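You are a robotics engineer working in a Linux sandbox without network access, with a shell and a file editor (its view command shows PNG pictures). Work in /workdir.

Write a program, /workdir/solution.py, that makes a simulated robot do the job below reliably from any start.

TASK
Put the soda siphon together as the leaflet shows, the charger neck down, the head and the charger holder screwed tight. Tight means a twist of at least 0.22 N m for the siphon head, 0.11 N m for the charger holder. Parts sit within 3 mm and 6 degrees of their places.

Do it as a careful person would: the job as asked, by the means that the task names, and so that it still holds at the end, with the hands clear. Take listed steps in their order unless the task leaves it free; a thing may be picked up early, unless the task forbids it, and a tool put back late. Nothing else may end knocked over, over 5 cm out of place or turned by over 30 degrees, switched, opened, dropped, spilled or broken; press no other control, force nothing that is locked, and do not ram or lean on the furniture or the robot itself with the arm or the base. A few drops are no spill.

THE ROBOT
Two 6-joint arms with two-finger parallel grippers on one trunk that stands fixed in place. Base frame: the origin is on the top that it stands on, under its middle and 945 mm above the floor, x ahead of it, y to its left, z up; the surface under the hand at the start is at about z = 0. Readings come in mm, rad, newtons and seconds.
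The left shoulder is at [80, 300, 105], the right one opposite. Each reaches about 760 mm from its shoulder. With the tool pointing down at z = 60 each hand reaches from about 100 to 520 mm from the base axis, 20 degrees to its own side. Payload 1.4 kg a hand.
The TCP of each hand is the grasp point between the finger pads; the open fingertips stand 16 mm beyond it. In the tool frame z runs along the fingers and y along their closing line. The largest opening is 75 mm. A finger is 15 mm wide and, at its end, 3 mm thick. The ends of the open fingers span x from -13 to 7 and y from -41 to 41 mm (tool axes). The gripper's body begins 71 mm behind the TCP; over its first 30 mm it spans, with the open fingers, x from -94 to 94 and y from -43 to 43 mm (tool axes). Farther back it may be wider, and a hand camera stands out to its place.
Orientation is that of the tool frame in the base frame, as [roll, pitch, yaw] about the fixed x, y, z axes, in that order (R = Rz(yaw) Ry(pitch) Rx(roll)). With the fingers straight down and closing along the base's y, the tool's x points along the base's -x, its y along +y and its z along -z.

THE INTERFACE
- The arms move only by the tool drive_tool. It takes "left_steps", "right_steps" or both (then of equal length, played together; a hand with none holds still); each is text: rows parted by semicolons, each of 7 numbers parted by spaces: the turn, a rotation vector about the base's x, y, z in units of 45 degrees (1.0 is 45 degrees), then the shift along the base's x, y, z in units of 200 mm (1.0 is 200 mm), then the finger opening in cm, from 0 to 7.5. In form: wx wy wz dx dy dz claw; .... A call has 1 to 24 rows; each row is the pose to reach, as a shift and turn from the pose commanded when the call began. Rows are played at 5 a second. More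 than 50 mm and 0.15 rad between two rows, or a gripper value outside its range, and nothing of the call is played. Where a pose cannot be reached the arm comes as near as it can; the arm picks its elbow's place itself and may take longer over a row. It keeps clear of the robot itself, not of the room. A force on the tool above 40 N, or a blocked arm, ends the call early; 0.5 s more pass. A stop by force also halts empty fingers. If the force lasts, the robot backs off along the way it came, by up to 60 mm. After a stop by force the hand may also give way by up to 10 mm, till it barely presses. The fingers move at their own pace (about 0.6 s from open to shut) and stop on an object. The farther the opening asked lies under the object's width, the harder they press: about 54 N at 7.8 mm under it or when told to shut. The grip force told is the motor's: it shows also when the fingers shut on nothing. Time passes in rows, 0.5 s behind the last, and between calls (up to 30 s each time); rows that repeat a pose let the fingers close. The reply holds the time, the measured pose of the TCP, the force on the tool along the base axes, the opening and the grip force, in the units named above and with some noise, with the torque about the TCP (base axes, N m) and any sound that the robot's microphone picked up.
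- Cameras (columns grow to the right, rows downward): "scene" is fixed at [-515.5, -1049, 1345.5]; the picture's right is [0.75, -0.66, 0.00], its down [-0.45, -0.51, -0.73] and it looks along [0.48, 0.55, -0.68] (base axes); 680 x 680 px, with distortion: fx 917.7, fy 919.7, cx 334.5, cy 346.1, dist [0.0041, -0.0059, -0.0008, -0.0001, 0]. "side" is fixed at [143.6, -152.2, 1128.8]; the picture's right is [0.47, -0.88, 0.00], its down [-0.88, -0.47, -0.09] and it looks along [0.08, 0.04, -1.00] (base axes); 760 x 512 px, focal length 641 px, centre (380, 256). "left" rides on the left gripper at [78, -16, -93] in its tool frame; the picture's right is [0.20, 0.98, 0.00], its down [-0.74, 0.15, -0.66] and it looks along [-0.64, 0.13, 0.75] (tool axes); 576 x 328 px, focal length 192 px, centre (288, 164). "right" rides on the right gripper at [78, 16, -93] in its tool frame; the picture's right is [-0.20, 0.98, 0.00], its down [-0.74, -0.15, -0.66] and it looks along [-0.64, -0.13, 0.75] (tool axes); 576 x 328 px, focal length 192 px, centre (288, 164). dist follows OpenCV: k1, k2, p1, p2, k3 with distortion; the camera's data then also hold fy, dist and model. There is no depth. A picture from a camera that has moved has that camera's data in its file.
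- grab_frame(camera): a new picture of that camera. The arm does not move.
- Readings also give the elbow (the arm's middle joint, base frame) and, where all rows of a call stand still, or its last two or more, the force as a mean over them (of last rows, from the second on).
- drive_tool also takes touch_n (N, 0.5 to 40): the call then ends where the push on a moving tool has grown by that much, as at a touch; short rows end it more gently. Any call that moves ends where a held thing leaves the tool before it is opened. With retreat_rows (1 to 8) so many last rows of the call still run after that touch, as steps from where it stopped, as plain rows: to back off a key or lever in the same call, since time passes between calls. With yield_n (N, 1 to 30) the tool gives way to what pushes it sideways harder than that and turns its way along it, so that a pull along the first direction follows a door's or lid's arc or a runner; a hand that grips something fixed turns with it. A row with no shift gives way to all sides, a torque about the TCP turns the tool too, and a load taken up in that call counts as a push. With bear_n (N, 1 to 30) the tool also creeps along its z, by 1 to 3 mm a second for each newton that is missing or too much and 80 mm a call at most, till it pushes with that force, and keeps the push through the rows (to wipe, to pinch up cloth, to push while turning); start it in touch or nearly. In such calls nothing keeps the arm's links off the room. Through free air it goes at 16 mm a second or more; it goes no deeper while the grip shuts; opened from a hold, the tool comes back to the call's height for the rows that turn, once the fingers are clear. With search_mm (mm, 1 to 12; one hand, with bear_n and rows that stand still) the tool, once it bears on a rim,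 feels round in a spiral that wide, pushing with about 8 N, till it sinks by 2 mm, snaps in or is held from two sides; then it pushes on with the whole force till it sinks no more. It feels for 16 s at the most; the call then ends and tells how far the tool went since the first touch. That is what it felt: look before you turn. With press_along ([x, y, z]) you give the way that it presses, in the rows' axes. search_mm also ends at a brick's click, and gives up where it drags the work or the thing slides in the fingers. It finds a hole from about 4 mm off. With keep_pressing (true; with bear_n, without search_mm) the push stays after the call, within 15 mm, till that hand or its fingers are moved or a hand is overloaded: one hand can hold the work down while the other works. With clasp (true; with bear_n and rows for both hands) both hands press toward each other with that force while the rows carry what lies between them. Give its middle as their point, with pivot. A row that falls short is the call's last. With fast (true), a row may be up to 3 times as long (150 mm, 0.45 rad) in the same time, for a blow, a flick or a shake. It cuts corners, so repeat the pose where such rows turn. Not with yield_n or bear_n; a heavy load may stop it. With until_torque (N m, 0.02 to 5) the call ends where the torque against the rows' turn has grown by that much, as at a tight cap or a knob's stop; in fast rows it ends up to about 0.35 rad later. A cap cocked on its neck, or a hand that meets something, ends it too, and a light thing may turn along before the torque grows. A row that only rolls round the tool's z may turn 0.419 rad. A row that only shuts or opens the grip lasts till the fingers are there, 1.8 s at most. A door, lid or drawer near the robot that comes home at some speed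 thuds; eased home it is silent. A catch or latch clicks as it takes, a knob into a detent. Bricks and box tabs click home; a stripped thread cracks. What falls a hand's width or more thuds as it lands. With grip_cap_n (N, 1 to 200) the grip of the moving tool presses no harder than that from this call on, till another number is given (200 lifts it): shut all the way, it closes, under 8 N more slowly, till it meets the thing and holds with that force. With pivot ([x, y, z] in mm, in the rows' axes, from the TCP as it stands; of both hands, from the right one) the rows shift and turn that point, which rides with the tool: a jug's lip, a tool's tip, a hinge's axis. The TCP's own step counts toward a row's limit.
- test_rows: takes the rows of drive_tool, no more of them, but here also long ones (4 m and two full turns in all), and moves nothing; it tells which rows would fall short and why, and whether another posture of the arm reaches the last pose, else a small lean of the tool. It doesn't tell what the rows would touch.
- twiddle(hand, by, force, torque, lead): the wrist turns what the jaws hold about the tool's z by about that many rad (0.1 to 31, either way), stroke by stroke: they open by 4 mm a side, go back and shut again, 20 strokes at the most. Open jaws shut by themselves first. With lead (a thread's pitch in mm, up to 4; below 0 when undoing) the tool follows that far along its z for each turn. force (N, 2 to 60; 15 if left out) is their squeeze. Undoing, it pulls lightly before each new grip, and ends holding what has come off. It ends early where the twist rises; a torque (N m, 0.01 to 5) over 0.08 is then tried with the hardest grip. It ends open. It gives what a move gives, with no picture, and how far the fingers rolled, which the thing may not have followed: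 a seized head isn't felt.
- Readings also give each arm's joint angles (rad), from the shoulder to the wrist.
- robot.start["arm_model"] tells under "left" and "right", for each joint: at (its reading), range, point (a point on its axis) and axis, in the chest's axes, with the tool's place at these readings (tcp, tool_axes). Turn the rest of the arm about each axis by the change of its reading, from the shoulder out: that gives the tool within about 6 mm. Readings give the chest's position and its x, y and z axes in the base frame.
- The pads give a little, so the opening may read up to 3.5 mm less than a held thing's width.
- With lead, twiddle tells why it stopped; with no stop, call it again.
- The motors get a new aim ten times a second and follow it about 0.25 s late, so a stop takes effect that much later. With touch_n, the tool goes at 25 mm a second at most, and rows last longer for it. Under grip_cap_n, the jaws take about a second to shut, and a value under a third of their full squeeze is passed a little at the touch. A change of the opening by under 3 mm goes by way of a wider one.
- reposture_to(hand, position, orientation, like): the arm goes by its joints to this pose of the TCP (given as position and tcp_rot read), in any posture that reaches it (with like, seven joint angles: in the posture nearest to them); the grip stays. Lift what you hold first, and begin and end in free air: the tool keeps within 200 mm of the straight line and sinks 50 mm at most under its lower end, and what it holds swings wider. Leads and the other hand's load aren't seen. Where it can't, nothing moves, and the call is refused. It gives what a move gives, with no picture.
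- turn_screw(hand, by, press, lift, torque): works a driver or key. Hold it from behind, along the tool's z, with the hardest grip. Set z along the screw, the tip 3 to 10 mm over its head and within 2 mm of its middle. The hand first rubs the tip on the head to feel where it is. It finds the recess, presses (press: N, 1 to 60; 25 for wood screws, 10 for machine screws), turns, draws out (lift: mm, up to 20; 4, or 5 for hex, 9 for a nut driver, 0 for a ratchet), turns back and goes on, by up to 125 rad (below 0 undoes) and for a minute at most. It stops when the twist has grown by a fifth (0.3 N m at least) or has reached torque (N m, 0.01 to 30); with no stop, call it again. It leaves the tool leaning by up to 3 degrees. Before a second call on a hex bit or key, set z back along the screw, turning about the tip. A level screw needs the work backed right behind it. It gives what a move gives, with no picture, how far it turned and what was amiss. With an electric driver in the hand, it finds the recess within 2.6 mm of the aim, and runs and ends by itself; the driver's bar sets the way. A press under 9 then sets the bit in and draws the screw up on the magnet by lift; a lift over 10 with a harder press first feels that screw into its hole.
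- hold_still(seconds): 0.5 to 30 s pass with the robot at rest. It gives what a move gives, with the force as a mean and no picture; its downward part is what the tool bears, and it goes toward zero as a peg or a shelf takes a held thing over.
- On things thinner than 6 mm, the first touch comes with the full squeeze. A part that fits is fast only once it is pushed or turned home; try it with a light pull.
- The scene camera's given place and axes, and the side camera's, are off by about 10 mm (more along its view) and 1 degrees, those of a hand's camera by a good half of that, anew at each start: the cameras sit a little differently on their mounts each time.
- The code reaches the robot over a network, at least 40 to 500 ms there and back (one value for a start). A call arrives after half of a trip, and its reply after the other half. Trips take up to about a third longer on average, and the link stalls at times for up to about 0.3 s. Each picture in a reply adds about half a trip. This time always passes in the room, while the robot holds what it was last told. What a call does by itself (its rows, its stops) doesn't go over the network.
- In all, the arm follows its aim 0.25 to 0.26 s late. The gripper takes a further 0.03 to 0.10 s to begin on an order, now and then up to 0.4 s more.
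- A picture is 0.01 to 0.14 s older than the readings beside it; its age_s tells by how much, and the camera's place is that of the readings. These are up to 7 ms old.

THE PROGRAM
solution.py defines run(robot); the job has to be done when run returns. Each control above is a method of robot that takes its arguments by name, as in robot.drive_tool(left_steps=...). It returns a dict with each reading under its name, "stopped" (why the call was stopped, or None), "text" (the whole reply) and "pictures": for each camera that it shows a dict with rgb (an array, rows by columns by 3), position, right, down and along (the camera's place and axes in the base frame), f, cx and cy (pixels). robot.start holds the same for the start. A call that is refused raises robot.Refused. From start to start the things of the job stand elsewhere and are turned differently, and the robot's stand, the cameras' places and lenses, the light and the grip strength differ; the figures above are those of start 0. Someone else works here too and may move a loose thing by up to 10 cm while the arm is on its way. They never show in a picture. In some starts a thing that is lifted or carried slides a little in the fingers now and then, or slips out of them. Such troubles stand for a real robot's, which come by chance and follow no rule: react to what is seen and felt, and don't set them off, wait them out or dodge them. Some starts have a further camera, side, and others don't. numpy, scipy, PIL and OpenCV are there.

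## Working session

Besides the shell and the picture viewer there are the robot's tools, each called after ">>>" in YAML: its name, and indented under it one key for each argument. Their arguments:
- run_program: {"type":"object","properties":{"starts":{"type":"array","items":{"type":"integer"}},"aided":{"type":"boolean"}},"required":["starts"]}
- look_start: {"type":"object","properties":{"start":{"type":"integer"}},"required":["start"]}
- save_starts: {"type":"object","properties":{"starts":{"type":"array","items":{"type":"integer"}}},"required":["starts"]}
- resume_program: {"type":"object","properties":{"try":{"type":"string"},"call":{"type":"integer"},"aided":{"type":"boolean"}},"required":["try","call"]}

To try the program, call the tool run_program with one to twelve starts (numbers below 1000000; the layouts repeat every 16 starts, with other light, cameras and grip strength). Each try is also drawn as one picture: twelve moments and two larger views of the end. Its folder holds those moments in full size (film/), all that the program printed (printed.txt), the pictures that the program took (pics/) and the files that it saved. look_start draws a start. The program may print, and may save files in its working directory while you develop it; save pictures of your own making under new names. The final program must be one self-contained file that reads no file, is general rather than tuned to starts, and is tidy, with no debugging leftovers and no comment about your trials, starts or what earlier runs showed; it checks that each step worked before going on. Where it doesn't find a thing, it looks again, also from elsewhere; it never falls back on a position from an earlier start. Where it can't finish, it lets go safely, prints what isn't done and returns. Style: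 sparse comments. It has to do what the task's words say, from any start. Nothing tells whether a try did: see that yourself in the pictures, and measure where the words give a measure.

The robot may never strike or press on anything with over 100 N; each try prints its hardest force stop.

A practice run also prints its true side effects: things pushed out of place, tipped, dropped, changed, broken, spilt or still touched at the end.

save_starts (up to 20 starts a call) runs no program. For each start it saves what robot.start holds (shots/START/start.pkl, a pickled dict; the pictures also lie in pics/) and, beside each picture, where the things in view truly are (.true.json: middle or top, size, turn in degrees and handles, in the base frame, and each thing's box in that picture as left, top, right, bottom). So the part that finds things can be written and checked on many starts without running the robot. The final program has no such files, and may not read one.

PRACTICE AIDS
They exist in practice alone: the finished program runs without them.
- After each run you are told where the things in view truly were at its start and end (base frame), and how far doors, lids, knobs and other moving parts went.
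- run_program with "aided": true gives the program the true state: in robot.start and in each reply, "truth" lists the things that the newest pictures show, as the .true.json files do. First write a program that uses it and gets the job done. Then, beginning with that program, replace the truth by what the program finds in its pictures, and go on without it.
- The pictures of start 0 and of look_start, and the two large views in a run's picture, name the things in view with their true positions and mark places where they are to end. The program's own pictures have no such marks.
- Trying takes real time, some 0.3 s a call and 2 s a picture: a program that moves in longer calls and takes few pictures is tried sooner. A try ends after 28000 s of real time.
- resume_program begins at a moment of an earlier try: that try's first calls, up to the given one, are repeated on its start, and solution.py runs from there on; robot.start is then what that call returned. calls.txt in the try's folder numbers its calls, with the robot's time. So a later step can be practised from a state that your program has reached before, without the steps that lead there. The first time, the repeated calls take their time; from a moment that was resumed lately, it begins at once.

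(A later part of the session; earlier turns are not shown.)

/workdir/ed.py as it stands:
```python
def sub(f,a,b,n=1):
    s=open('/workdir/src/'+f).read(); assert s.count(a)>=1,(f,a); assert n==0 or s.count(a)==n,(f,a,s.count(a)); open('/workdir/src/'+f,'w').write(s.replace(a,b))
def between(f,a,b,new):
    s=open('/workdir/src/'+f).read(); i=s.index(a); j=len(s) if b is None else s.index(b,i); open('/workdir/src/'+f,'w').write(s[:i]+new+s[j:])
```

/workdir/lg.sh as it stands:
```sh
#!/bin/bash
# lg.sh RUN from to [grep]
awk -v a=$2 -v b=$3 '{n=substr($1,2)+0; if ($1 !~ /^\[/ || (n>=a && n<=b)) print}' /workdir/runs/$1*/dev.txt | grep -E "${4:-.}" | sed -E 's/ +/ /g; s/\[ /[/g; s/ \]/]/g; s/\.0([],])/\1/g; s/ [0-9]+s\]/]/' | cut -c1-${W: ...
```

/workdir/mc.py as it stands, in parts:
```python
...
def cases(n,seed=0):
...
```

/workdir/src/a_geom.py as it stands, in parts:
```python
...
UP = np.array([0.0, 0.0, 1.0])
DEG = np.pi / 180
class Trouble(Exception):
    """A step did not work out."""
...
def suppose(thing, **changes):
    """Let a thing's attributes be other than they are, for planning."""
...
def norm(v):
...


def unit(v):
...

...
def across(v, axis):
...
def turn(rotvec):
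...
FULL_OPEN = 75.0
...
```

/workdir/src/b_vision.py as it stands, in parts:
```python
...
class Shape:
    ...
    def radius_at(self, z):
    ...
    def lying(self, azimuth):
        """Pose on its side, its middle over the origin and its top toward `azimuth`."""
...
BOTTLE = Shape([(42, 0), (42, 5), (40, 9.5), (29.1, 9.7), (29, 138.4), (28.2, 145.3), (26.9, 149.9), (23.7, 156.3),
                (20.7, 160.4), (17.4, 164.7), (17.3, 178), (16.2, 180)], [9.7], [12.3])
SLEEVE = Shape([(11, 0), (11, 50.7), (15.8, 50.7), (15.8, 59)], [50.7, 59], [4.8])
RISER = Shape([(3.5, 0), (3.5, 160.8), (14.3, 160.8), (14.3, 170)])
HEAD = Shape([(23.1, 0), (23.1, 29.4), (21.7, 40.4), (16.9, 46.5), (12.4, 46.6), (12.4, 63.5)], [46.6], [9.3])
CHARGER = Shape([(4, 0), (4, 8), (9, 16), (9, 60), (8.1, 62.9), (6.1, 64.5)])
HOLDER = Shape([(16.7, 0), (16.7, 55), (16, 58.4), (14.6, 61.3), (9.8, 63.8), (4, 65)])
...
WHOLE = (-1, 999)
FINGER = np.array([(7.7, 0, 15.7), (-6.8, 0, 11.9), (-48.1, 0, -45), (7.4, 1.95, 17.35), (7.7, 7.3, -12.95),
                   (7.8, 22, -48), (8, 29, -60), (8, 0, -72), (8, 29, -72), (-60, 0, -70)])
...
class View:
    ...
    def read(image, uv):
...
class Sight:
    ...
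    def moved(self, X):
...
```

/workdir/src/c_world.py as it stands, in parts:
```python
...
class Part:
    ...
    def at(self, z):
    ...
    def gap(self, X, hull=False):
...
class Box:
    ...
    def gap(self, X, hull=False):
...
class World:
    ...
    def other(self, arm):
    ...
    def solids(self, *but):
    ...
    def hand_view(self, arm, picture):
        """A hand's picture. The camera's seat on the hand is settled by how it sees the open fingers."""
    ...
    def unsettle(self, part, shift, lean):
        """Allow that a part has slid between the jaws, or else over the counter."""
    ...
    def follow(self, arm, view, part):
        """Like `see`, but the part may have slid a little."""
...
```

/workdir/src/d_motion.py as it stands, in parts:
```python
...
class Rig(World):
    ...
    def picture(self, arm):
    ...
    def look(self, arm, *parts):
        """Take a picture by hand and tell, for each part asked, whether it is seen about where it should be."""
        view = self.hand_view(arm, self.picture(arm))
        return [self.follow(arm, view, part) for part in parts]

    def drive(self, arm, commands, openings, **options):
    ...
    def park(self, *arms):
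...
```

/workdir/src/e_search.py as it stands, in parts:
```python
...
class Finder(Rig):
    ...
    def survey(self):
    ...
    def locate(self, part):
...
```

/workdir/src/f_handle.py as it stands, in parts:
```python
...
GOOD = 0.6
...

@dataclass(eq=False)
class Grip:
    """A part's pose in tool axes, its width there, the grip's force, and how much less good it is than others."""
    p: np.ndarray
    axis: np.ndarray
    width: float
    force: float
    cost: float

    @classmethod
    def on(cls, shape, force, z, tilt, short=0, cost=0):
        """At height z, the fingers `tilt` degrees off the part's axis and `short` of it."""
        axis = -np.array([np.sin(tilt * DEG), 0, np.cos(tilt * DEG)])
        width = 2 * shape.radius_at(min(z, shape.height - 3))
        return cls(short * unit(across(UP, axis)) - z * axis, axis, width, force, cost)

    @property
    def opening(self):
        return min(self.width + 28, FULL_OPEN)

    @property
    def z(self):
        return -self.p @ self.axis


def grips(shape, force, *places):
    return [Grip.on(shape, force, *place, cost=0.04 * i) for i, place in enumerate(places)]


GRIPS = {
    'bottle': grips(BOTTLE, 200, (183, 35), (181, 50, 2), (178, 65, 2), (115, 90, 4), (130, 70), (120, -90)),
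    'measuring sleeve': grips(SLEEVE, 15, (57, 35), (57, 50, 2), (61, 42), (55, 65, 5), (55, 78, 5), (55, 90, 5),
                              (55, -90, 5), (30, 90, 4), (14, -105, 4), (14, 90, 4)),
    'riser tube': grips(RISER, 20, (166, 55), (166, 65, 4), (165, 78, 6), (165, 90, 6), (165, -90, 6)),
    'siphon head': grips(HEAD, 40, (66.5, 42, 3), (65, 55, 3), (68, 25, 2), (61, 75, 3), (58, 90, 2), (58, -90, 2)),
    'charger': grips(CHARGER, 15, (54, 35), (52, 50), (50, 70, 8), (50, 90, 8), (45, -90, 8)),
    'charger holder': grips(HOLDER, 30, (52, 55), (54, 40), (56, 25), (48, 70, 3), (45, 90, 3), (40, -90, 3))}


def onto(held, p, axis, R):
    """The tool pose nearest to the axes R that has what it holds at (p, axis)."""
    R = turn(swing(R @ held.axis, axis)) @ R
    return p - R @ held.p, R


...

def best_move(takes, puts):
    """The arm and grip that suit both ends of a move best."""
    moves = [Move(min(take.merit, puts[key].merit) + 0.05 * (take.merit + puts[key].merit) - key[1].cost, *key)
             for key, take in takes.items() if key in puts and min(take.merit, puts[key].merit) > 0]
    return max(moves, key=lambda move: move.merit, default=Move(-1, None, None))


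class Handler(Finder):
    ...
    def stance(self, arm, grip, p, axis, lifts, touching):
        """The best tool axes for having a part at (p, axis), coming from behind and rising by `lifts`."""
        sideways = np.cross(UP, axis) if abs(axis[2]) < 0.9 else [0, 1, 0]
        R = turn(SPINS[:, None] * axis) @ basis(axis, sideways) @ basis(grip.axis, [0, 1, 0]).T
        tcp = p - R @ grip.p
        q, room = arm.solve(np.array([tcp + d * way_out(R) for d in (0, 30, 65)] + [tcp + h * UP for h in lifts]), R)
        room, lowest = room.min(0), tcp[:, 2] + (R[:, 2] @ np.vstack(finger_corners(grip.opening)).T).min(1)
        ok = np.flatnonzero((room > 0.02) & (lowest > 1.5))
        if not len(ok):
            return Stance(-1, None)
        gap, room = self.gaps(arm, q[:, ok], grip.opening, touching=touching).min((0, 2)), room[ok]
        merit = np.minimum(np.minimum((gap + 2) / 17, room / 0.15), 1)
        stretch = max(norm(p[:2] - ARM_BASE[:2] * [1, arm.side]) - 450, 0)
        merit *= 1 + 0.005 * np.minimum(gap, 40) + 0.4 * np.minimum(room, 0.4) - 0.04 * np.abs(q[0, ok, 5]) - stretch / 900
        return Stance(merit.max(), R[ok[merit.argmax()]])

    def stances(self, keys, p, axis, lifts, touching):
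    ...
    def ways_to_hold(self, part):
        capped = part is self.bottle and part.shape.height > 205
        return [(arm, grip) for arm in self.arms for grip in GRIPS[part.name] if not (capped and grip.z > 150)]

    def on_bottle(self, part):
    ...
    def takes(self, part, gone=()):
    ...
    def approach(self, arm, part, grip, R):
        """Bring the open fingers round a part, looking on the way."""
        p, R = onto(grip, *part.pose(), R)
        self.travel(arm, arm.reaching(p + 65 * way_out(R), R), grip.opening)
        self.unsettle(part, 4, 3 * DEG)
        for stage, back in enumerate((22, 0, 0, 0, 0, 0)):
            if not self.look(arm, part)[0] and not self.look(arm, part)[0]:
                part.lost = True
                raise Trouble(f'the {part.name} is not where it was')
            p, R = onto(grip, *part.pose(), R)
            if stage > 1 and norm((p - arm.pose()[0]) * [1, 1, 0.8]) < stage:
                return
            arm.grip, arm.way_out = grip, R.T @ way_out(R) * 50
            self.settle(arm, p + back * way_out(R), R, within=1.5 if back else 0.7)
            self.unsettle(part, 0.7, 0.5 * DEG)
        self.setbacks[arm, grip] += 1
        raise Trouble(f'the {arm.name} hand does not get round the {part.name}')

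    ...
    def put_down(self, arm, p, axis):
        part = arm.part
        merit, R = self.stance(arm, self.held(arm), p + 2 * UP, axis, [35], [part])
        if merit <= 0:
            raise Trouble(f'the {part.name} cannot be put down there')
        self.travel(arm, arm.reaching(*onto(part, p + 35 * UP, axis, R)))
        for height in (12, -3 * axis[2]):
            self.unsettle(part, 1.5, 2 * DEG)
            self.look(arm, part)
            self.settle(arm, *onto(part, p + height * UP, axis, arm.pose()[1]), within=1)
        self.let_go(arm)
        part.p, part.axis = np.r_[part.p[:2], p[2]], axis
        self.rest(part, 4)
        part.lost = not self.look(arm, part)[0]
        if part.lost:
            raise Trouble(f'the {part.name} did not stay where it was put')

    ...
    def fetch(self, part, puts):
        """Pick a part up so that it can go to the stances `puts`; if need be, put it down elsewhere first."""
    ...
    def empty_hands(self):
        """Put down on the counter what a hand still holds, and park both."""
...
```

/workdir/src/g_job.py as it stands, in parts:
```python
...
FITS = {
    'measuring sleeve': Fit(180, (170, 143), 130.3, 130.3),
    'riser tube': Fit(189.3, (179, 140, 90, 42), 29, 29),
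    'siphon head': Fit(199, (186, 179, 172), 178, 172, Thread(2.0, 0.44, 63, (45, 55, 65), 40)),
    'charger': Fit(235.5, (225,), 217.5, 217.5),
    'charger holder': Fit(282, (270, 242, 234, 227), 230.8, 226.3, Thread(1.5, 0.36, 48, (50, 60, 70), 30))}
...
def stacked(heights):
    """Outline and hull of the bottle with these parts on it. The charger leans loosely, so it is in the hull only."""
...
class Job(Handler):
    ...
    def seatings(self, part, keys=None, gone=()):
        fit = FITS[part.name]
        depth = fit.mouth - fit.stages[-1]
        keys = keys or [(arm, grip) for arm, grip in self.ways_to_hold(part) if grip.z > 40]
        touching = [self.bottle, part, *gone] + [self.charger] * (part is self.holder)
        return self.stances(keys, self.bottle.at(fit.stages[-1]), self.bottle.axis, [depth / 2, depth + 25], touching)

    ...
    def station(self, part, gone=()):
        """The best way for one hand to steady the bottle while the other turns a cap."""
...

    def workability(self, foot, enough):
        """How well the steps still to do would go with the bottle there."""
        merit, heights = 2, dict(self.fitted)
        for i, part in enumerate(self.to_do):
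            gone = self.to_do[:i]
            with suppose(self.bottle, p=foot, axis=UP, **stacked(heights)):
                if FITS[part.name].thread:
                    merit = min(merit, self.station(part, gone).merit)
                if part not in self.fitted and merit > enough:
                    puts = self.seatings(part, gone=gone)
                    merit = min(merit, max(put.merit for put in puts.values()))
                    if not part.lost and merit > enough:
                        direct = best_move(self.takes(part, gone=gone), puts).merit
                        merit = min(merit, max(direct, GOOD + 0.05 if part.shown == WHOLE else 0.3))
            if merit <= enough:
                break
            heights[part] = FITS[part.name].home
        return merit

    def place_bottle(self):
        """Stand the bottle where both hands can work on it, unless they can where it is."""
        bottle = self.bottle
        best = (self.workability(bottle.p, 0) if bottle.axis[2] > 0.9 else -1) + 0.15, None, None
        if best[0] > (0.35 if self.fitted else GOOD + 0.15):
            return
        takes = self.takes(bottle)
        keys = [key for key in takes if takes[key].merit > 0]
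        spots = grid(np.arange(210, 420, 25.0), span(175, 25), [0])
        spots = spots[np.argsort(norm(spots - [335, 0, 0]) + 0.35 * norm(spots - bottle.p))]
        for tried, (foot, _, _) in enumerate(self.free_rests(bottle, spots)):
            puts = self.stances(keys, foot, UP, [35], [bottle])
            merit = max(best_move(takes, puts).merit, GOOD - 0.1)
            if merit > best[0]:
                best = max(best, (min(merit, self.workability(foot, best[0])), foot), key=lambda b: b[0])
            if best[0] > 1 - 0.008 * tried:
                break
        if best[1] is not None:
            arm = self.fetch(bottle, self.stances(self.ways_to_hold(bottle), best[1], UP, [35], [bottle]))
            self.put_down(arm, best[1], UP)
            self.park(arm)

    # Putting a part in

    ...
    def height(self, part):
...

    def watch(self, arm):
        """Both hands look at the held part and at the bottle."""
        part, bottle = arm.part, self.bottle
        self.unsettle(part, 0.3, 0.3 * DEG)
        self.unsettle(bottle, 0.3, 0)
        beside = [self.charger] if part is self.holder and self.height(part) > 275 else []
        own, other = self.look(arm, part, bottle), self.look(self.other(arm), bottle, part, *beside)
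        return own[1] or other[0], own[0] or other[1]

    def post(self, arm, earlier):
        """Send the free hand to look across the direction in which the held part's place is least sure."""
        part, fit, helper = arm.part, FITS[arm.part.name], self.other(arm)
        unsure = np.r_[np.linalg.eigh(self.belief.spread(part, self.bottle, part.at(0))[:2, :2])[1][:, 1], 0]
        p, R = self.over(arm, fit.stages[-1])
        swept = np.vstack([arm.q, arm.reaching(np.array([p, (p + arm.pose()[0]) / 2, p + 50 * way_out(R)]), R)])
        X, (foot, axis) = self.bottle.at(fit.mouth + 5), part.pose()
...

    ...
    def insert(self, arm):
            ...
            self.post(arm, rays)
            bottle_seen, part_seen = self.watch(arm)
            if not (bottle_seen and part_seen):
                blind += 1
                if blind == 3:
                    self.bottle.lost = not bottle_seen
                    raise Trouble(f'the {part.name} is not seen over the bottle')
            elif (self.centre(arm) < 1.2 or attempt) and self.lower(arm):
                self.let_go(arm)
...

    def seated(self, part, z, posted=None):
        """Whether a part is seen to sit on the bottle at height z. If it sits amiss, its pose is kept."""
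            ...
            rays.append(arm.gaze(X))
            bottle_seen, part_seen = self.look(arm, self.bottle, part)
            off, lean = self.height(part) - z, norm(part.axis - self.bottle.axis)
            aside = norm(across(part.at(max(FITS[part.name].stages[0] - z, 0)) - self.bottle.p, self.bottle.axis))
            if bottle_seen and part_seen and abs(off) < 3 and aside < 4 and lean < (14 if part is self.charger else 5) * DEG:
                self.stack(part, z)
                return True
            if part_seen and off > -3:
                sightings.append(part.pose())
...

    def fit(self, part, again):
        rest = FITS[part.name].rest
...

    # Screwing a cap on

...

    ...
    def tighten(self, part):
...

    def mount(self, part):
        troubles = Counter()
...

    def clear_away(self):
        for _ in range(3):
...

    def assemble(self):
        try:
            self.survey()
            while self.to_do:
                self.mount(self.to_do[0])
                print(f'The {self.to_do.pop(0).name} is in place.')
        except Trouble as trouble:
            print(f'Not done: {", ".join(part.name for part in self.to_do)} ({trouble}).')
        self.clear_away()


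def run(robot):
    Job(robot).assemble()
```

```bash
cd /workdir && for r in 008_start25 009_start25 010_start25 011_start25 012_start25 013_start25 013_start57 013_start89 ; do echo == $r; grep -E "END|>> (pick|put_down|locate)|left the tool|slipped|Trouble" runs/$r/dev.txt | sed -E 's/ +/ /g' | cut -c1-210 | head -12; done; W=220 ./lg.sh 015_start187 36 44; W=220 ./lg.sh 015_start187 112 120;  W=220 ./lg.sh 015_start183 160 169; W=220 ./lg.sh 015_start183 210 218
```

```text
== 008_start25
[106 313s] drive r 4 d [ 0.5 1.4 40. ] w0 P [127.3 -51.4 106. ] F [0.1 0.4 0.1] T [-0.01, -0.02, -0.03] g 0.0 41.3 stopped in row 4 (right hand): the held thing left the tool; the commanded pose is now the meas
== 009_start25
[112 29s] drive r 1 d [-0. -0. 8.] w0 P [127.9 -50.4 90.4] F [ 1.1 0.2 -0.4] T [0.03, 0.01, 0.02] g 0.1 29.8 stopped in row 1 (right hand): the held thing left the tool; the commanded pose is now the measured o
[114 33s] drive r 1 d [-0. -0. 8.] w0 P [128.1 -50.7 90.7] F [-0.6 -1. 0.2] T [-0.01, -0.03, 0.01] g 0.1 29.6 stopped in row 1 (right hand): the held thing left the tool; the commanded pose is now the measured 
== 010_start25
== 011_start25
[113 71s] drive r 5 d [ 0.4 0.3 40.6] w0 P [127.5 -50. 109.7] F [-0.4 -0.7 0.6] T [0.01, -0.01, -0.03] g 0.1 0.6 stopped in row 5 (right hand): the held thing left the tool; the commanded pose is now the measur
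== 012_start25
== 013_start25
[106 341s] drive r 21 d [ 1. -3.5 -5.4] w120 {'grip_cap_n': 30, 'until_torque': 0.3} P [327.8 25.5 245.5] F [1.2 2. 1.1] T [-0.03, 0.01, -0.08] g 0.0 6.4 stopped in row 19 (right hand): the held thing left the 
[111 362s] drive r 21 d [-0.7 -4.7 -4.2] w120 {'grip_cap_n': 30, 'until_torque': 0.3} P [323.7 19. 244.2] F [0.1 1. 0.2] T [-0.03, -0.01, 0.01] g 0.0 18.2 stopped in row 21 (right hand): the held thing left the
== 013_start57
[105 323s] drive r 21 d [-1.1 3.9 -6.5] w120 {'grip_cap_n': 200} P [324.7 29.5 246.4] F [0.5 1.3 1. ] T [-0.01, 0.0, -0.02] g 0.0 41.3 stopped in row 19 (right hand): the held thing left the tool; the commanded
[110 337s] drive r 21 d [-4.7 1.7 -5.4] w120 {'grip_cap_n': 200} P [317.3 33.9 249.5] F [-0.6 1.5 0.2] T [-0.01, 0.02, -0.04] g 0.0 41.2 stopped in row 16 (right hand): the held thing left the tool; the command
== 013_start89
[101 333s] drive r 21 d [ 2.2 -4.9 -3.1] w121 {'grip_cap_n': 40, 'until_torque': 0.3} P [319.3 35. 247.8] F [-2.4 -1.9 -2. ] T [0.05, -0.02, -0.04] g 0.0 41.3 stopped in row 13 (right hand): the held thing left
[36] drive l 3 d [6.8 -2.4 -19.2] w0 P [282.7 212.6 171.9] F [0.7 0.2 0.9] Tz -0.03 0.02 g 63.0 0.0 
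[37] drive l 1 d [0.6 -0.4 -1.5] w0 P [283.2 212.4 170.6] F [-0.2 0.6 0.9] Tz 0.0 0.01 g 63.0 0.0 
[38] see l bottle True q0.77 n180 sh [-0.9 -0.5 0.5] rot [0. 0.1 0.] est [295.1 193.5 90.6] [0.1 0.] true [279, 202, 90] 0
[39] drive l 2 d [0. 0. 0.] w0 {'grip_cap_n': 200} P [283.5 212.1 170.1] F [-0.7 -0.3 0.9] Tz 0.04 0.01 g 34.4 57.7 
[40] see l bottle True q0.75 n149 sh [-0.4 -0.1 0.8] rot [-0.1 0.2 -0.] est [295.1 193.6 91.1] [0.2 0.1] true [279, 202, 90] 0
[41] drive l 5 d [1.1 -0.9 40.3] w0 P [284.1 211.6 207.6] F [-0.5 0.4 -1.4] Tz 0.03 -0.01 g 0.0 42.4 
[41] TROUBLE pick the bottle slipped out of the left hand
[42] drive l 2 d [0. 0. 0.] w0 P [284.2 211.5 207.5] F [-0.2 0.7 -0.7] Tz 0.02 0.01 g 62.3 0.1 
[43] drive l 3 d [-17.5 6.9 43.5] w0 P [268.3 219.1 251.8] F [-0.9 0.3 -2.8] Tz 0.02 -0.01 g 62.3 0.1 
[44] drive l 4 d [-1.8 118.6 30.7] w25 P [266.3 335.6 279.5] F [-0.1 -1.4 -1.6] Tz 0.06 -0.02 g 75.0 0.1 
[44] >> locate bottle t=128
[112] drive l 3 d [1.3 1.2 -21.8] w1 P [284.4 377.8 21.1] F [1.3 0.5 0.4] Tz 0.02 0.01 g 60.0 0.0 
[113] see l sleeve True q0.76 n204 sh [-0.1 -0.3 1.8] rot [-1. 0.9 0.5] est [294.3 358.4 13.9] [40.6 40.2] true [268, 368, 14] 84
[114] drive l 2 d [0. 0. 0.] w0 {'grip_cap_n': 15} P [283.7 377. 18.9] F [0.2 -0.3 0.6] Tz 0.01 0.01 g 30.6 15.8 
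[115] see l sleeve True q0.74 n138 sh [-1.9 -2.5 1.7] rot [1.6 -1.7 0.3] est [293.5 357.5 12.8] [40.4 40.1] true [268, 368, 14] 84
[116] drive l 5 d [-0.2 -0.5 37.8] w0 P [283.1 376.3 53.2] F [-0.6 -0.6 -2.3] Tz 0.01 0.04 g 30.6 15.6 
[117] drive l 1 d [0.1 0.2 1.] w0 P [283.4 376. 54.3] F [-0.8 -1.7 -1.4] Tz -0.02 -0.03 g 30.6 15.5 
[118] see l sleeve True q0.78 n137 sh [0.4 0. 1.8] rot [-1.6 1.6 0.3] est [293.5 356.6 49.8] [40.6 40.2] true [267, 367, 50] 85
[118] >> insert left t=368
[119] drive l 21 d [62.7 -356.2 176.6] w119 P [329.3 293.6 216.5] F [-0.3 -0.5 -0.9] Tz 0.01 0.02 g 14.2 0.1 STOP stopped in row 9 (left hand): the held thing left the tool; the commanded pose is now the measured one SND
[119] TROUBLE travel the measuring sleeve slipped out of the left hand
[120] drive l 2 d [0. 0. 0.] w0 P [328.8 294.4 215.] F [-0.8 -0.5 -0.3] Tz 0.0 0.04 g 59.6 0.0 
[160] drive r 1 d [0.5 0.2 2.3] w0 P [374.7 -256.5 69.4] F [-1.3 0.7 -0.9] Tz -0.08 0.06 g 52.8 0.0 
[161] drive r 1 d [-0.2 0.4 1.2] w0 P [375. -255.6 72.3] F [1.4 0.1 1.1] Tz -0.02 0.0 g 52.8 0.1 
[162] see r head True q0.57 n155 sh [-0.6 0.2 -0.7] rot [-0.3 -0.6 0.] est [374.1 -252.9 31.1] [-0.6 0.4] true [378, -259, 32] 0
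[163] drive r 2 d [0. 0. 0.] w0 {'grip_cap_n': 40} P [375.4 -254.8 73.] F [0.4 -0.1 -0.6] Tz 0.0 0.02 g 23.4 34.1 
[164] see r head True q0.64 n91 sh [-1.4 0.3 -1.3] rot [1.2 0.7 0.] est [372.9 -251.9 29.7] [-0.1 -0.5] true [378, -259, 32] 0
[165] drive r 5 d [0.7 0.5 41.] w0 P [371.7 -255.5 106.6] F [-1.2 0.7 -1.9] Tz 0.01 0.02 g 23.4 35.1 
[166] drive r 1 d [0.6 0.1 1.4] w0 P [372.1 -255.3 108.6] F [0.6 -0.6 -2.5] Tz 0.01 0.01 g 23.4 34.9 
[167] see r head True q0.59 n198 sh [1.2 -0.5 1.5] rot [-1.2 -1.4 0.] est [370.5 -252.9 67.] [-0.7 0.2] true [374, -260, 67] 1
[167] >> insert right t=302
[168] drive r 10 d [-13.4 150.2 188.6] w37 P [365.2 -200.8 324.9] F [0.9 0.8 3.4] Tz 0.02 0.03 g 0.1 18.2 STOP stopped in row 9 (right hand): the held thing left the tool; the commanded pose is now the measured one 
[168] TROUBLE travel the siphon head slipped out of the right hand
[169] drive r 2 d [0. 0. 0.] w0 P [364.9 -203.2 325.4] F [0.8 0.1 1.4] Tz -0.01 0.02 g 52.4 0.0 
[210] drive r 1 d [-1.2 -0.7 -1.6] w0 P [339.6 -452.1 25.5] F [2.4 2.6 7.5] Tz -0.11 -0.02 g 52.8 0.0 
[211] see r head True q0.62 n177 sh [0.6 0.2 1.1] rot [-0.8 0.9 -0.4] est [312.2 -469.9 19.9] [43.6 36.2] true [319, -469, 22] 97
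[212] drive r 2 d [0. 0. 0.] w0 {'grip_cap_n': 40} P [335.5 -451.9 23.3] F [0.3 2.4 3.7] Tz -0.01 0.0 g 24.3 34.7 
[213] see r head True q0.69 n135 sh [1. -2. 1.9] rot [-0.2 0.7 1.6] est [310.8 -469.1 21.5] [42.2 37.7] true [318, -469, 22] 98
[214] drive r 5 d [-3.9 0.6 38.7] w1 P [329.8 -451.5 49.9] F [-0.8 -0.4 -2.] Tz 0.02 0.01 g 24.3 34.4 
[215] drive r 2 d [3.1 -0.4 5.9] w1 P [333.5 -453.7 56.2] F [0.3 0.7 -1.3] Tz 0.02 -0.06 g 24.3 35.1 
[216] see r head True q0.68 n133 sh [-0.4 1.3 1.8] rot [0.3 -0.5 -0.8] est [309. -470.3 54.8] [42.6 37.3] true [316, -471, 54] 99
[216] >> insert right t=419
[217] drive r 18 d [22.6 349. 231.2] w101 P [311.1 -342.4 263.6] F [0.4 1. 0.7] Tz -0.04 -0.01 g 0.2 0.0 STOP stopped in row 11 (right hand): the held thing left the tool; the commanded pose is now the measured one 
[217] TROUBLE travel the siphon head slipped out of the right hand
[218] drive r 2 d [0. 0. 0.] w0 P [310.8 -343.9 263.8] F [-0.2 -0.6 0.9] Tz -0.01 0.02 g 53.4 0.0 
```

```bash
cd /workdir && cat > /tmp/e1.py <<'EOF'
exec(open('/workdir/ed.py').read())
between('f_handle.py','@dataclass(eq=False)\nclass Grip','def onto(','''@dataclass(eq=False)
class Grip:
    """A part's pose in tool axes, its width there, the grip's force, and how much less good it is than others.

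    The jaws open by `play` beyond the width. Only a `final` grip leaves room to put the part on the bottle."""
    p: np.ndarray
    axis: np.ndarray
    width: float
    force: float
    cost: float = 0
    play: float = 28
    final: bool = True

    @classmethod
    def on(cls, shape, force, z, tilt, short=0, **rest):
        """At height z, the fingers `tilt` degrees off the part's axis and `short` of it."""
        axis = -np.array([np.sin(tilt * DEG), 0, np.cos(tilt * DEG)])
        width = 2 * shape.radius_at(min(z, shape.height - 3))
        return cls(short * unit(across(UP, axis)) - z * axis, axis, width, force, **rest)

    @property
    def opening(self):
        return min(self.width + self.play, FULL_OPEN)

    @property
    def z(self):
        return -self.p @ self.axis


def grips(shape, force, *places):
    return [Grip.on(shape, force, *place, cost=0.04 * i) for i, place in enumerate(places)]


def low_grips(shape, force, top, *lower):
    """Grips on a lying part, the fingertips just clear of the counter."""
    (foot, axis), found = shape.lying(0.0), []
    for z in (top, *lower):
        for tilt in (90, -90, 76, -76, 104, -104, 62, -62, 118, -118):
            grip = Grip.on(shape, force, z, tilt)
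            down = turn([0, np.sign(tilt) * np.arcsin(axis[2]), 0]) @ unit(across(UP, grip.axis))
            short = max((FINGER @ down).max() + 2.5 - foot[2] - z * axis[2], 2)
            found.append(Grip.on(shape, force, z, tilt, short, cost=0.1 + abs(abs(tilt) - 90) / 300, play=16,
                                 final=z == top and abs(tilt) <= 90))
    return found


GRIPS = {
    'bottle': grips(BOTTLE, 200, (183, 35), (181, 50, 2), (178, 65, 2), (115, 90, 4), (130, 70), (120, -90)),
    'measuring sleeve': grips(SLEEVE, 15, (57, 35), (57, 50, 2), (61, 42), (55, 65, 5), (55, 78, 5), (55, 90, 5)),
    'riser tube': grips(RISER, 20, (166, 55), (166, 65, 4), (165, 78, 6), (165, 90, 6)),
    'siphon head': grips(HEAD, 40, (66.5, 42, 3), (65, 55, 3), (68, 25, 2), (61, 75, 3), (58, 90, 2)),
    'charger': grips(CHARGER, 15, (54, 35), (52, 50), (50, 70, 8), (50, 90, 8)),
    'charger holder': grips(HOLDER, 30, (52, 55), (54, 40), (56, 25), (48, 70, 3), (45, 90, 3))}
LOW_GRIPS = {
    'bottle': low_grips(BOTTLE, 200, 110),
    'measuring sleeve': low_grips(SLEEVE, 15, 55, 32, 12),
    'riser tube': low_grips(RISER, 20, 165, 135, 100, 65),
    'siphon head': low_grips(HEAD, 40, 57, 14),
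    'charger': low_grips(CHARGER, 15, 50, 26),
    'charger holder': low_grips(HOLDER, 30, 45, 28, 12)}


''')
sub('f_handle.py','''        return [(arm, grip) for arm in self.arms for grip in GRIPS[part.name] if not (capped and grip.z > 150)]
''','''        choice = GRIPS[part.name] + (LOW_GRIPS[part.name] if abs(part.axis[2]) < 0.5 else [])
        return [(arm, grip) for arm in self.arms for grip in choice if not (capped and grip.z > 150)]
''')
sub('g_job.py','if grip.z > 40]','if grip.final]')
EOF
python3 /tmp/e1.py; cat > mc2.py <<'EOF'
from mc import *
if __name__=='__main__':
    for n,G in LOW_GRIPS.items(): print(n,[(round(g.z),round(np.arctan2(-g.axis[0],-g.axis[2])/DEG),round(float(norm(across(g.p,g.axis))),1)) for g in G][:20])
    C=Counter(); t=time.time()
    for i,N,w,part,near,g in cases(int(sys.argv[1])):
        def best(): return max(t.merit for t in w.takes(part).values())
        b=best(); k='ok' if b>.3 else 'tight' if b>0 else 'no'
        if b<=0:
            for o in [w.bottle]+[o for o in w.solids(part,w.bottle) if o in (w.sleeve,w.head,w.holder,w.riser,w.charger)]:
                with suppose(o,p=None):
                    if best()>.2: k='move '+('bottle' if o is w.bottle else 'other'); break
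        C[part.name,k]+=1; C['all',k]+=1
        if k=='no': print(i,N,part.name,part.at(part.shape.height/2),part.axis,near,'%.0f'%g,'bottle %.0f'%norm((part.at(part.shape.height/2)-w.bottle.p)[:2]),'block %.0f'%w.block.gap(part.at(part.shape.height/2)),'leaf %.0f'%w.leaflet.gap(part.at(part.shape.height/2)))
    for k in sorted(C.items()): print(k)
    print(time.time()-t)
EOF
OMP_NUM_THREADS=1 python3 mc2.py 300
```

```text
bottle [(110, 90, 2.0), (110, -90, 2.0), (110, 76, 2.0), (110, -76, 2.0), (110, 104, 2.0), (110, -104, 2.0), (110, 62, 2.0), (110, -62, 2.0), (110, 118, 2.0), (110, -118, 2.0)]
measuring sleeve [(55, 90, 4.3), (55, -90, 2.9), (55, 76, 2.4), (55, -76, 4.6), (55, 104, 5.2), (55, -104, 2.0), (55, 62, 2.0), (55, -62, 5.2), (55, 118, 4.9), (55, -118, 2.0), (32, 90, 6.5), (32, -90, 5.1), (32, 76, 4.6), (32, -76, 6.8), (32, 104, 7.3), (32, -104, 2.4), (32, 62, 2.1), (32, -62, 7.4), (32, 118, 7.1), (32, -118, 2.2)]
riser tube [(165, 90, 5.6), (165, -90, 4.6), (165, 76, 3.6), (165, -76, 6.2), (165, 104, 6.6), (165, -104, 2.0), (165, 62, 2.0), (165, -62, 6.7), (165, 118, 6.4), (165, -118, 2.0), (135, 90, 7.6), (135, -90, 6.6), (135, 76, 5.6), (135, -76, 8.2), (135, 104, 8.6), (135, -104, 4.1), (135, 62, 3.5), (135, -62, 8.7), (135, 118, 8.5), (135, -118, 3.5)]
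siphon head [(57, 90, 2.0), (57, -90, 2.0), (57, 76, 2.0), (57, -76, 2.0), (57, 104, 2.0), (57, -104, 2.0), (57, 62, 2.0), (57, -62, 2.0), (57, 118, 2.0), (57, -118, 2.0), (14, 90, 2.0), (14, -90, 2.0), (14, 76, 2.0), (14, -76, 2.0), (14, 104, 2.0), (14, -104, 2.0), (14, 62, 2.0), (14, -62, 2.0), (14, 118, 2.0), (14, -118, 2.0)]
charger [(50, 90, 10.8), (50, -90, 10.8), (50, 76, 8.5), (50, -76, 12.1), (50, 104, 12.1), (50, -104, 8.5), (50, 62, 7.2), (50, -62, 12.3), (50, 118, 12.3), (50, -118, 7.2), (26, 90, 10.8), (26, -90, 10.8), (26, 76, 8.5), (26, -76, 12.1), (26, 104, 12.1), (26, -104, 8.5), (26, 62, 7.2), (26, -62, 12.3), (26, 118, 12.3), (26, -118, 7.2)]
charger holder [(45, 90, 3.1), (45, -90, 3.1), (45, 76, 2.0), (45, -76, 4.4), (45, 104, 4.4), (45, -104, 2.0), (45, 62, 2.0), (45, -62, 4.6), (45, 118, 4.6), (45, -118, 2.0), (28, 90, 3.1), (28, -90, 3.1), (28, 76, 2.0), (28, -76, 4.4), (28, 104, 4.4), (28, -104, 2.0), (28, 62, 2.0), (28, -62, 4.6), (28, 118, 4.6), (28, -118, 2.0)]
40 14 measuring sleeve [478.3 162.9  13.7] [0.9 0.4 0.1] bottle 1 bottle 60 block 212 leaf 30
48 15 charger [273.6  74.    9. ] [0.7 0.7 0. ] block 1 bottle 82 block 19 leaf 239
101 2 riser tube [205.6 234.6   9.3] [-0.9  0.4  0.1] block 0 bottle 273 block 9 leaf 430
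102 2 siphon head [159.7 257.   22.6] [ 0.  -1.  -0.1] block 0 bottle 303 block 41 leaf 476
128 8 charger [230.5 294.8   9. ] [-0.7  0.7  0. ] block 10 bottle 337 block 21 leaf 393
141 14 riser tube [590.9  48.6   9.3] [ 0.8 -0.7  0.1] leaflet 1 bottle 220 block 372 leaf 57
144 14 charger holder [557.3 -25.9  16.7] [-0.4 -0.9  0. ] leaflet 1 bottle 260 block 409 leaf 25
192 14 siphon head [570.3  25.1  22.6] [ 0.2 -1.  -0.1] leaflet 1 bottle 224 block 376 leaf 33
232 9 siphon head [297.5  93.4  22.6] [ 0.9 -0.3 -0.1] block 0 bottle 75 block 23 leaf 168
238 10 charger [112.1  82.2   9. ] [-1.  -0.2  0. ] block 0 bottle 150 block 18 leaf 240
253 2 charger [156.  222.4   9. ] [0.6 0.8 0. ] block 1 bottle 271 block 10 leaf 450
270 7 measuring sleeve [577.9 -88.9  13.7] [0.2 1.  0.1] leaflet 0 bottle 220 block 252 leaf 16
278 8 charger [169.4 193.    9. ] [ 0.9 -0.5  0. ] block 10 bottle 258 block 30 leaf 355
298 15 charger [226.8  62.8   9. ] [ 1.  -0.3  0. ] bottle 1 bottle 53 block 29 leaf 261
(('all', 'move bottle'), 60)
(('all', 'move other'), 2)
(('all', 'no'), 14)
(('all', 'ok'), 204)
(('all', 'tight'), 20)
(('charger', 'move bottle'), 26)
(('charger', 'no'), 6)
(('charger', 'ok'), 24)
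(('charger', 'tight'), 4)
(('charger holder', 'move bottle'), 20)
(('charger holder', 'no'), 1)
(('charger holder', 'ok'), 36)
(('charger holder', 'tight'), 3)
(('measuring sleeve', 'move bottle'), 8)
(('measuring sleeve', 'move other'), 1)
(('measuring sleeve', 'no'), 2)
(('measuring sleeve', 'ok'), 42)
(('measuring sleeve', 'tight'), 7)
(('riser tube', 'move bottle'), 2)
(('riser tube', 'no'), 2)
(('riser tube', 'ok'), 55)
(('riser tube', 'tight'), 1)
(('siphon head', 'move bottle'), 4)
(('siphon head', 'move other'), 1)
(('siphon head', 'no'), 3)
(('siphon head', 'ok'), 47)
(('siphon head', 'tight'), 5)
80.69976115226746
```

```bash
cd /workdir && for r in runs/015_*; do echo == $r; awk '/>> pick .* holder/{f=1} f&&/see . charger/{print $1,$4,$6,$7,$8}' $r/dev.txt | head -14 | tr '\n' ';'; echo; done
```

```text
== runs/015_start177
[339 l True q0.88 n43;[345 l True q0.89 n44;[349 l True q0.90 n44;[355 l True q0.90 n44;[358 l True q0.89 n44;[361 l True q0.85 n34;[366 l True q0.84 n35;[385 l True q0.86 n40;[391 l True q0.87 n40;[397 l True q0.81 n40;[416 l True q0.83 n32;[420 l True q0.82 n45;[426 l True q0.84 n32;[429 l True q0.82 n44;
== runs/015_start178
[340 l True q0.77 n41;[346 l True q0.74 n44;[349 l True q0.88 n39;[355 l True q0.84 n40;
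== runs/015_start179
[319 l True q0.90 n44;[325 l True q0.88 n44;[331 l True q0.88 n44;[334 l True q0.59 n32;[340 l True q0.61 n35;[344 l True q0.65 n35;[363 l True q0.81 n43;[367 l True q0.76 n43;[373 l True q0.81 n34;[379 l True q0.83 n43;[385 l True q0.81 n38;
== runs/015_start180
[357 l True q0.88 n44;[363 l True q0.89 n44;[369 l True q0.83 n38;[375 l True q0.87 n44;[381 l True q0.84 n44;[384 l True q0.89 n40;[390 l True q0.92 n40;[409 l True q0.88 n36;[415 l True q0.81 n44;[421 l True q0.86 n37;
== runs/015_start181
[363 r True q0.90 n41;[369 r True q0.92 n43;[372 r True q0.72 n34;[378 r True q0.73 n32;
== runs/015_start182
[402 l True q0.87 n42;[408 l True q0.82 n42;[411 l True q0.73 n32;[417 l True q0.72 n32;[423 l True q0.69 n32;[427 l True q0.80 n31;
== runs/015_start183

== runs/015_start184
[397 l True q0.91 n42;[403 l True q0.89 n41;[408 l True q0.87 n42;[411 l True q0.80 n32;[417 l True q0.79 n34;[423 l True q0.75 n32;
== runs/015_start185
[360 l True q0.90 n43;[366 l True q0.90 n42;[372 l True q0.91 n42;[375 l True q0.82 n33;[381 l True q0.82 n34;[387 l True q0.80 n35;[393 l True q0.75 n34;
== runs/015_start187
```

```bash
cd /workdir && cat > /tmp/e2.py <<'EOF'
exec(open('/workdir/ed.py').read())
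sub('f_handle.py',"max() + 2.5 - foot[2]","max() + 1.8 - foot[2]")
sub('f_handle.py',"(lowest > 1.5)","(lowest > 0.5)")
sub('f_handle.py',"(115, 90, 4), (130, 70), (120, -90)),","(116, 90, 4), (124, 90, 4), (122, -90, 4)),")
sub('f_handle.py',"low_grips(BOTTLE, 200, 110)","low_grips(BOTTLE, 200, 120)")
sub('f_handle.py',"low_grips(HEAD, 40, 57, 14)","low_grips(HEAD, 40, 57)")
sub('d_motion.py','''        """Take a picture by hand and tell, for each part asked, whether it is seen about where it should be."""
        view = self.hand_view(arm, self.picture(arm))
        return [self.follow(arm, view, part) for part in parts]
''','''        """Take a picture by hand; returns those of the parts that are seen about where they should be."""
        view = self.hand_view(arm, self.picture(arm))
        return [part for part in parts if self.follow(arm, view, part)]
''')
sub('f_handle.py',"if not self.look(arm, part)[0] and not self.look(arm, part)[0]:","if not self.look(arm, part) and not self.look(arm, part):")
sub('f_handle.py',"part.lost = not self.look(arm, part)[0]","part.lost = not self.look(arm, part)")
sub('f_handle.py','''def best_move(''','''def top_merit(stances):
    return max(stance.merit for stance in stances.values())


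def best_move(''')
between('g_job.py','    def workability(','    def place_bottle','''    def transfer_merit(self, part, gone):
        """How well the bottle's place suits bringing a part onto it."""
        puts = self.seatings(part, gone=gone)
        if part.lost or top_merit(puts) <= 0:
            return top_merit(puts)
        takes = self.takes(part, gone)
        merit = max(best_move(takes, puts).merit, GOOD + 0.05 if part.shown == WHOLE else 0.3)
        if top_merit(takes) < GOOD and top_merit(self.takes(part, [*gone, self.bottle])) > max(top_merit(takes), 0) + 0.1:
            merit = min(merit, top_merit(takes))
        return min(merit, top_merit(puts))

    def workability(self, foot, enough):
        """How well the steps still to do would go with the bottle there."""
        merit, heights = 2, dict(self.fitted)
        for i, part in enumerate(self.to_do):
            gone = self.to_do[:i]
            with suppose(self.bottle, p=foot, axis=UP, **stacked(heights)):
                if FITS[part.name].thread:
                    merit = min(merit, self.station(part, gone).merit)
                if part not in self.fitted and merit > enough:
                    merit = min(merit, self.transfer_merit(part, gone))
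            if merit <= enough:
                break
            heights[part] = FITS[part.name].home
        return merit

''')
between('g_job.py','    def watch(','    def post(','''    def watch(self, arm):
        """Both hands look at the held part and at what it goes onto; returns what neither sees."""
        part, bottle = arm.part, self.bottle
        self.unsettle(part, 0.3, 0.3 * DEG)
        self.unsettle(bottle, 0.3, 0)
        things = [bottle, part] + [self.charger] * bool(part is self.holder and self.height(part) > 275)
        seen = self.look(arm, part, bottle) + self.look(self.other(arm), *things)
        return [thing for thing in things if thing not in seen]

''')
sub('g_job.py','''            bottle_seen, part_seen = self.watch(arm)
            if not (bottle_seen and part_seen):
                blind += 1
                if blind == 3:
                    self.bottle.lost = not bottle_seen
                    raise Trouble(f'the {part.name} is not seen over the bottle')
''','''            if unseen := self.watch(arm):
                blind += 1
                if blind == 3:
                    self.bottle.lost = self.bottle in unseen
                    raise Trouble(f'the {unseen[0].name} is not seen where it should be')
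''')
sub('g_job.py','''            bottle_seen, part_seen = self.look(arm, self.bottle, part)
''','''            seen = self.look(arm, self.bottle, part)
''')
sub('g_job.py',"if bottle_seen and part_seen and abs(off)","if len(seen) == 2 and abs(off)")
sub('g_job.py',"if part_seen and off > -3:","if part in seen and off > -3:")
between('g_job.py','    def fit(self','    # Screwing','''    def check_top(self):
        """Make sure that the last part put in loosely is still there; if not, it has to be put in again."""
        for part, z in list(self.fitted.items())[-1:]:
            if not FITS[part.name].thread and not self.seated(part, z):
                self.to_do.insert(0, part)
                raise Trouble(f'the {part.name} has come off')

    def fit(self, part, again):
        rest = FITS[part.name].rest
        if again and (part.p is None or self.on_bottle(part)) and self.seated(part, rest):
            return
        self.park(*self.arms)
        if part.lost:
            self.locate(part)
        if (self.place_bottle() or again) and not self.on_bottle(part):
            self.check_top()
            self.park(*self.arms)
        arm = self.fetch(part, self.seatings(part))
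        self.insert(arm)
        if not self.seated(part, rest, self.other(arm)):
            raise Trouble(f'the {part.name} does not sit right')

''')
sub('g_job.py','''        """Stand the bottle where both hands can work on it, unless they can where it is."""''','''        """Stand the bottle where both hands can work on it, unless they can where it is; tells whether it was moved."""''')
sub('g_job.py','''GOOD + 0.15):
            return
''','''GOOD + 0.15):
            return False
''')
sub('g_job.py','''            self.put_down(arm, best[1], UP)
            self.park(arm)
''','''            self.put_down(arm, best[1], UP)
            self.park(arm)
        return best[1] is not None
''')
between('g_job.py','    def mount(','    def clear_away','''    def mount(self, part, again):
        self.empty_hands()
        if self.bottle.lost:
            self.locate(self.bottle)
        if part not in self.fitted:
            self.fit(part, again)
        if FITS[part.name].thread:
            self.tighten(part)

''')
between('g_job.py','    def assemble(','def run(','''    def assemble(self):
        troubles = {part: Counter() for part in self.to_do}
        try:
            self.survey()
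        except Trouble as trouble:
            print(f'Looking round: {trouble}.')
        while self.to_do:
            part, met = self.to_do[0], troubles[self.to_do[0]]
            if met.total() >= 16 or max(met.values(), default=0) >= 6:
                print(f'Not done: {", ".join(part.name for part in self.to_do)}.')
                break
            try:
                self.mount(part, bool(met))
                print(f'The {self.to_do.pop(0).name} is in place.')
            except Trouble as trouble:
                met[str(trouble)] += 1
                print(f'Working on the {part.name}: {trouble}.')
        self.clear_away()


''')
EOF
python3 /tmp/e2.py; grep -n "survey" -A14 src/e_search.py | head -30; grep -n "lost = " src/*.py
```

```text
130:    def survey(self):
131-        for arm in self.arms:
132-            if arm.name in self.robot.start['pictures']:
133-                self.hand_view(arm, self.robot.start['pictures'][arm.name])
134-            self.rise(arm)
135-        for arm in self.arms:
136-            self.travel(arm, TOUR[0], FULL_OPEN)
137-        shots = self.tour(self.parts, False)
138-        self.find(shots, self.parts)
139-        self.find_leaflet(shots)
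140-        if not (self.riser.lost and self.charger.lost):
141-            self.find_block(shots, self.charger if self.riser.lost else self.riser)
142-
143-    def peer(self, part, shots, spot):
144-        """Add shots of a spot on the counter, pausing after each hand's."""
src/c_world.py:75:        self.lost = False
src/c_world.py:111:    lost = False
src/d_motion.py:117:        part.p, part.lost = np.r_[part.p[:2], min(part.p[2], self.bottle.hull.height - 25) * over], True
src/e_search.py:103:            part.lost = part not in seen
src/f_handle.py:145:                part.lost = True
src/f_handle.py:162:        part.lost = True
src/f_handle.py:200:        part.lost = not self.look(arm, part)
src/g_job.py:53:            self.fitted[part], part.p, part.lost = z, None, False
src/g_job.py:224:                    self.bottle.lost = self.bottle in unseen
src/g_job.py:256:        part.lost = len(sightings) < 2
```

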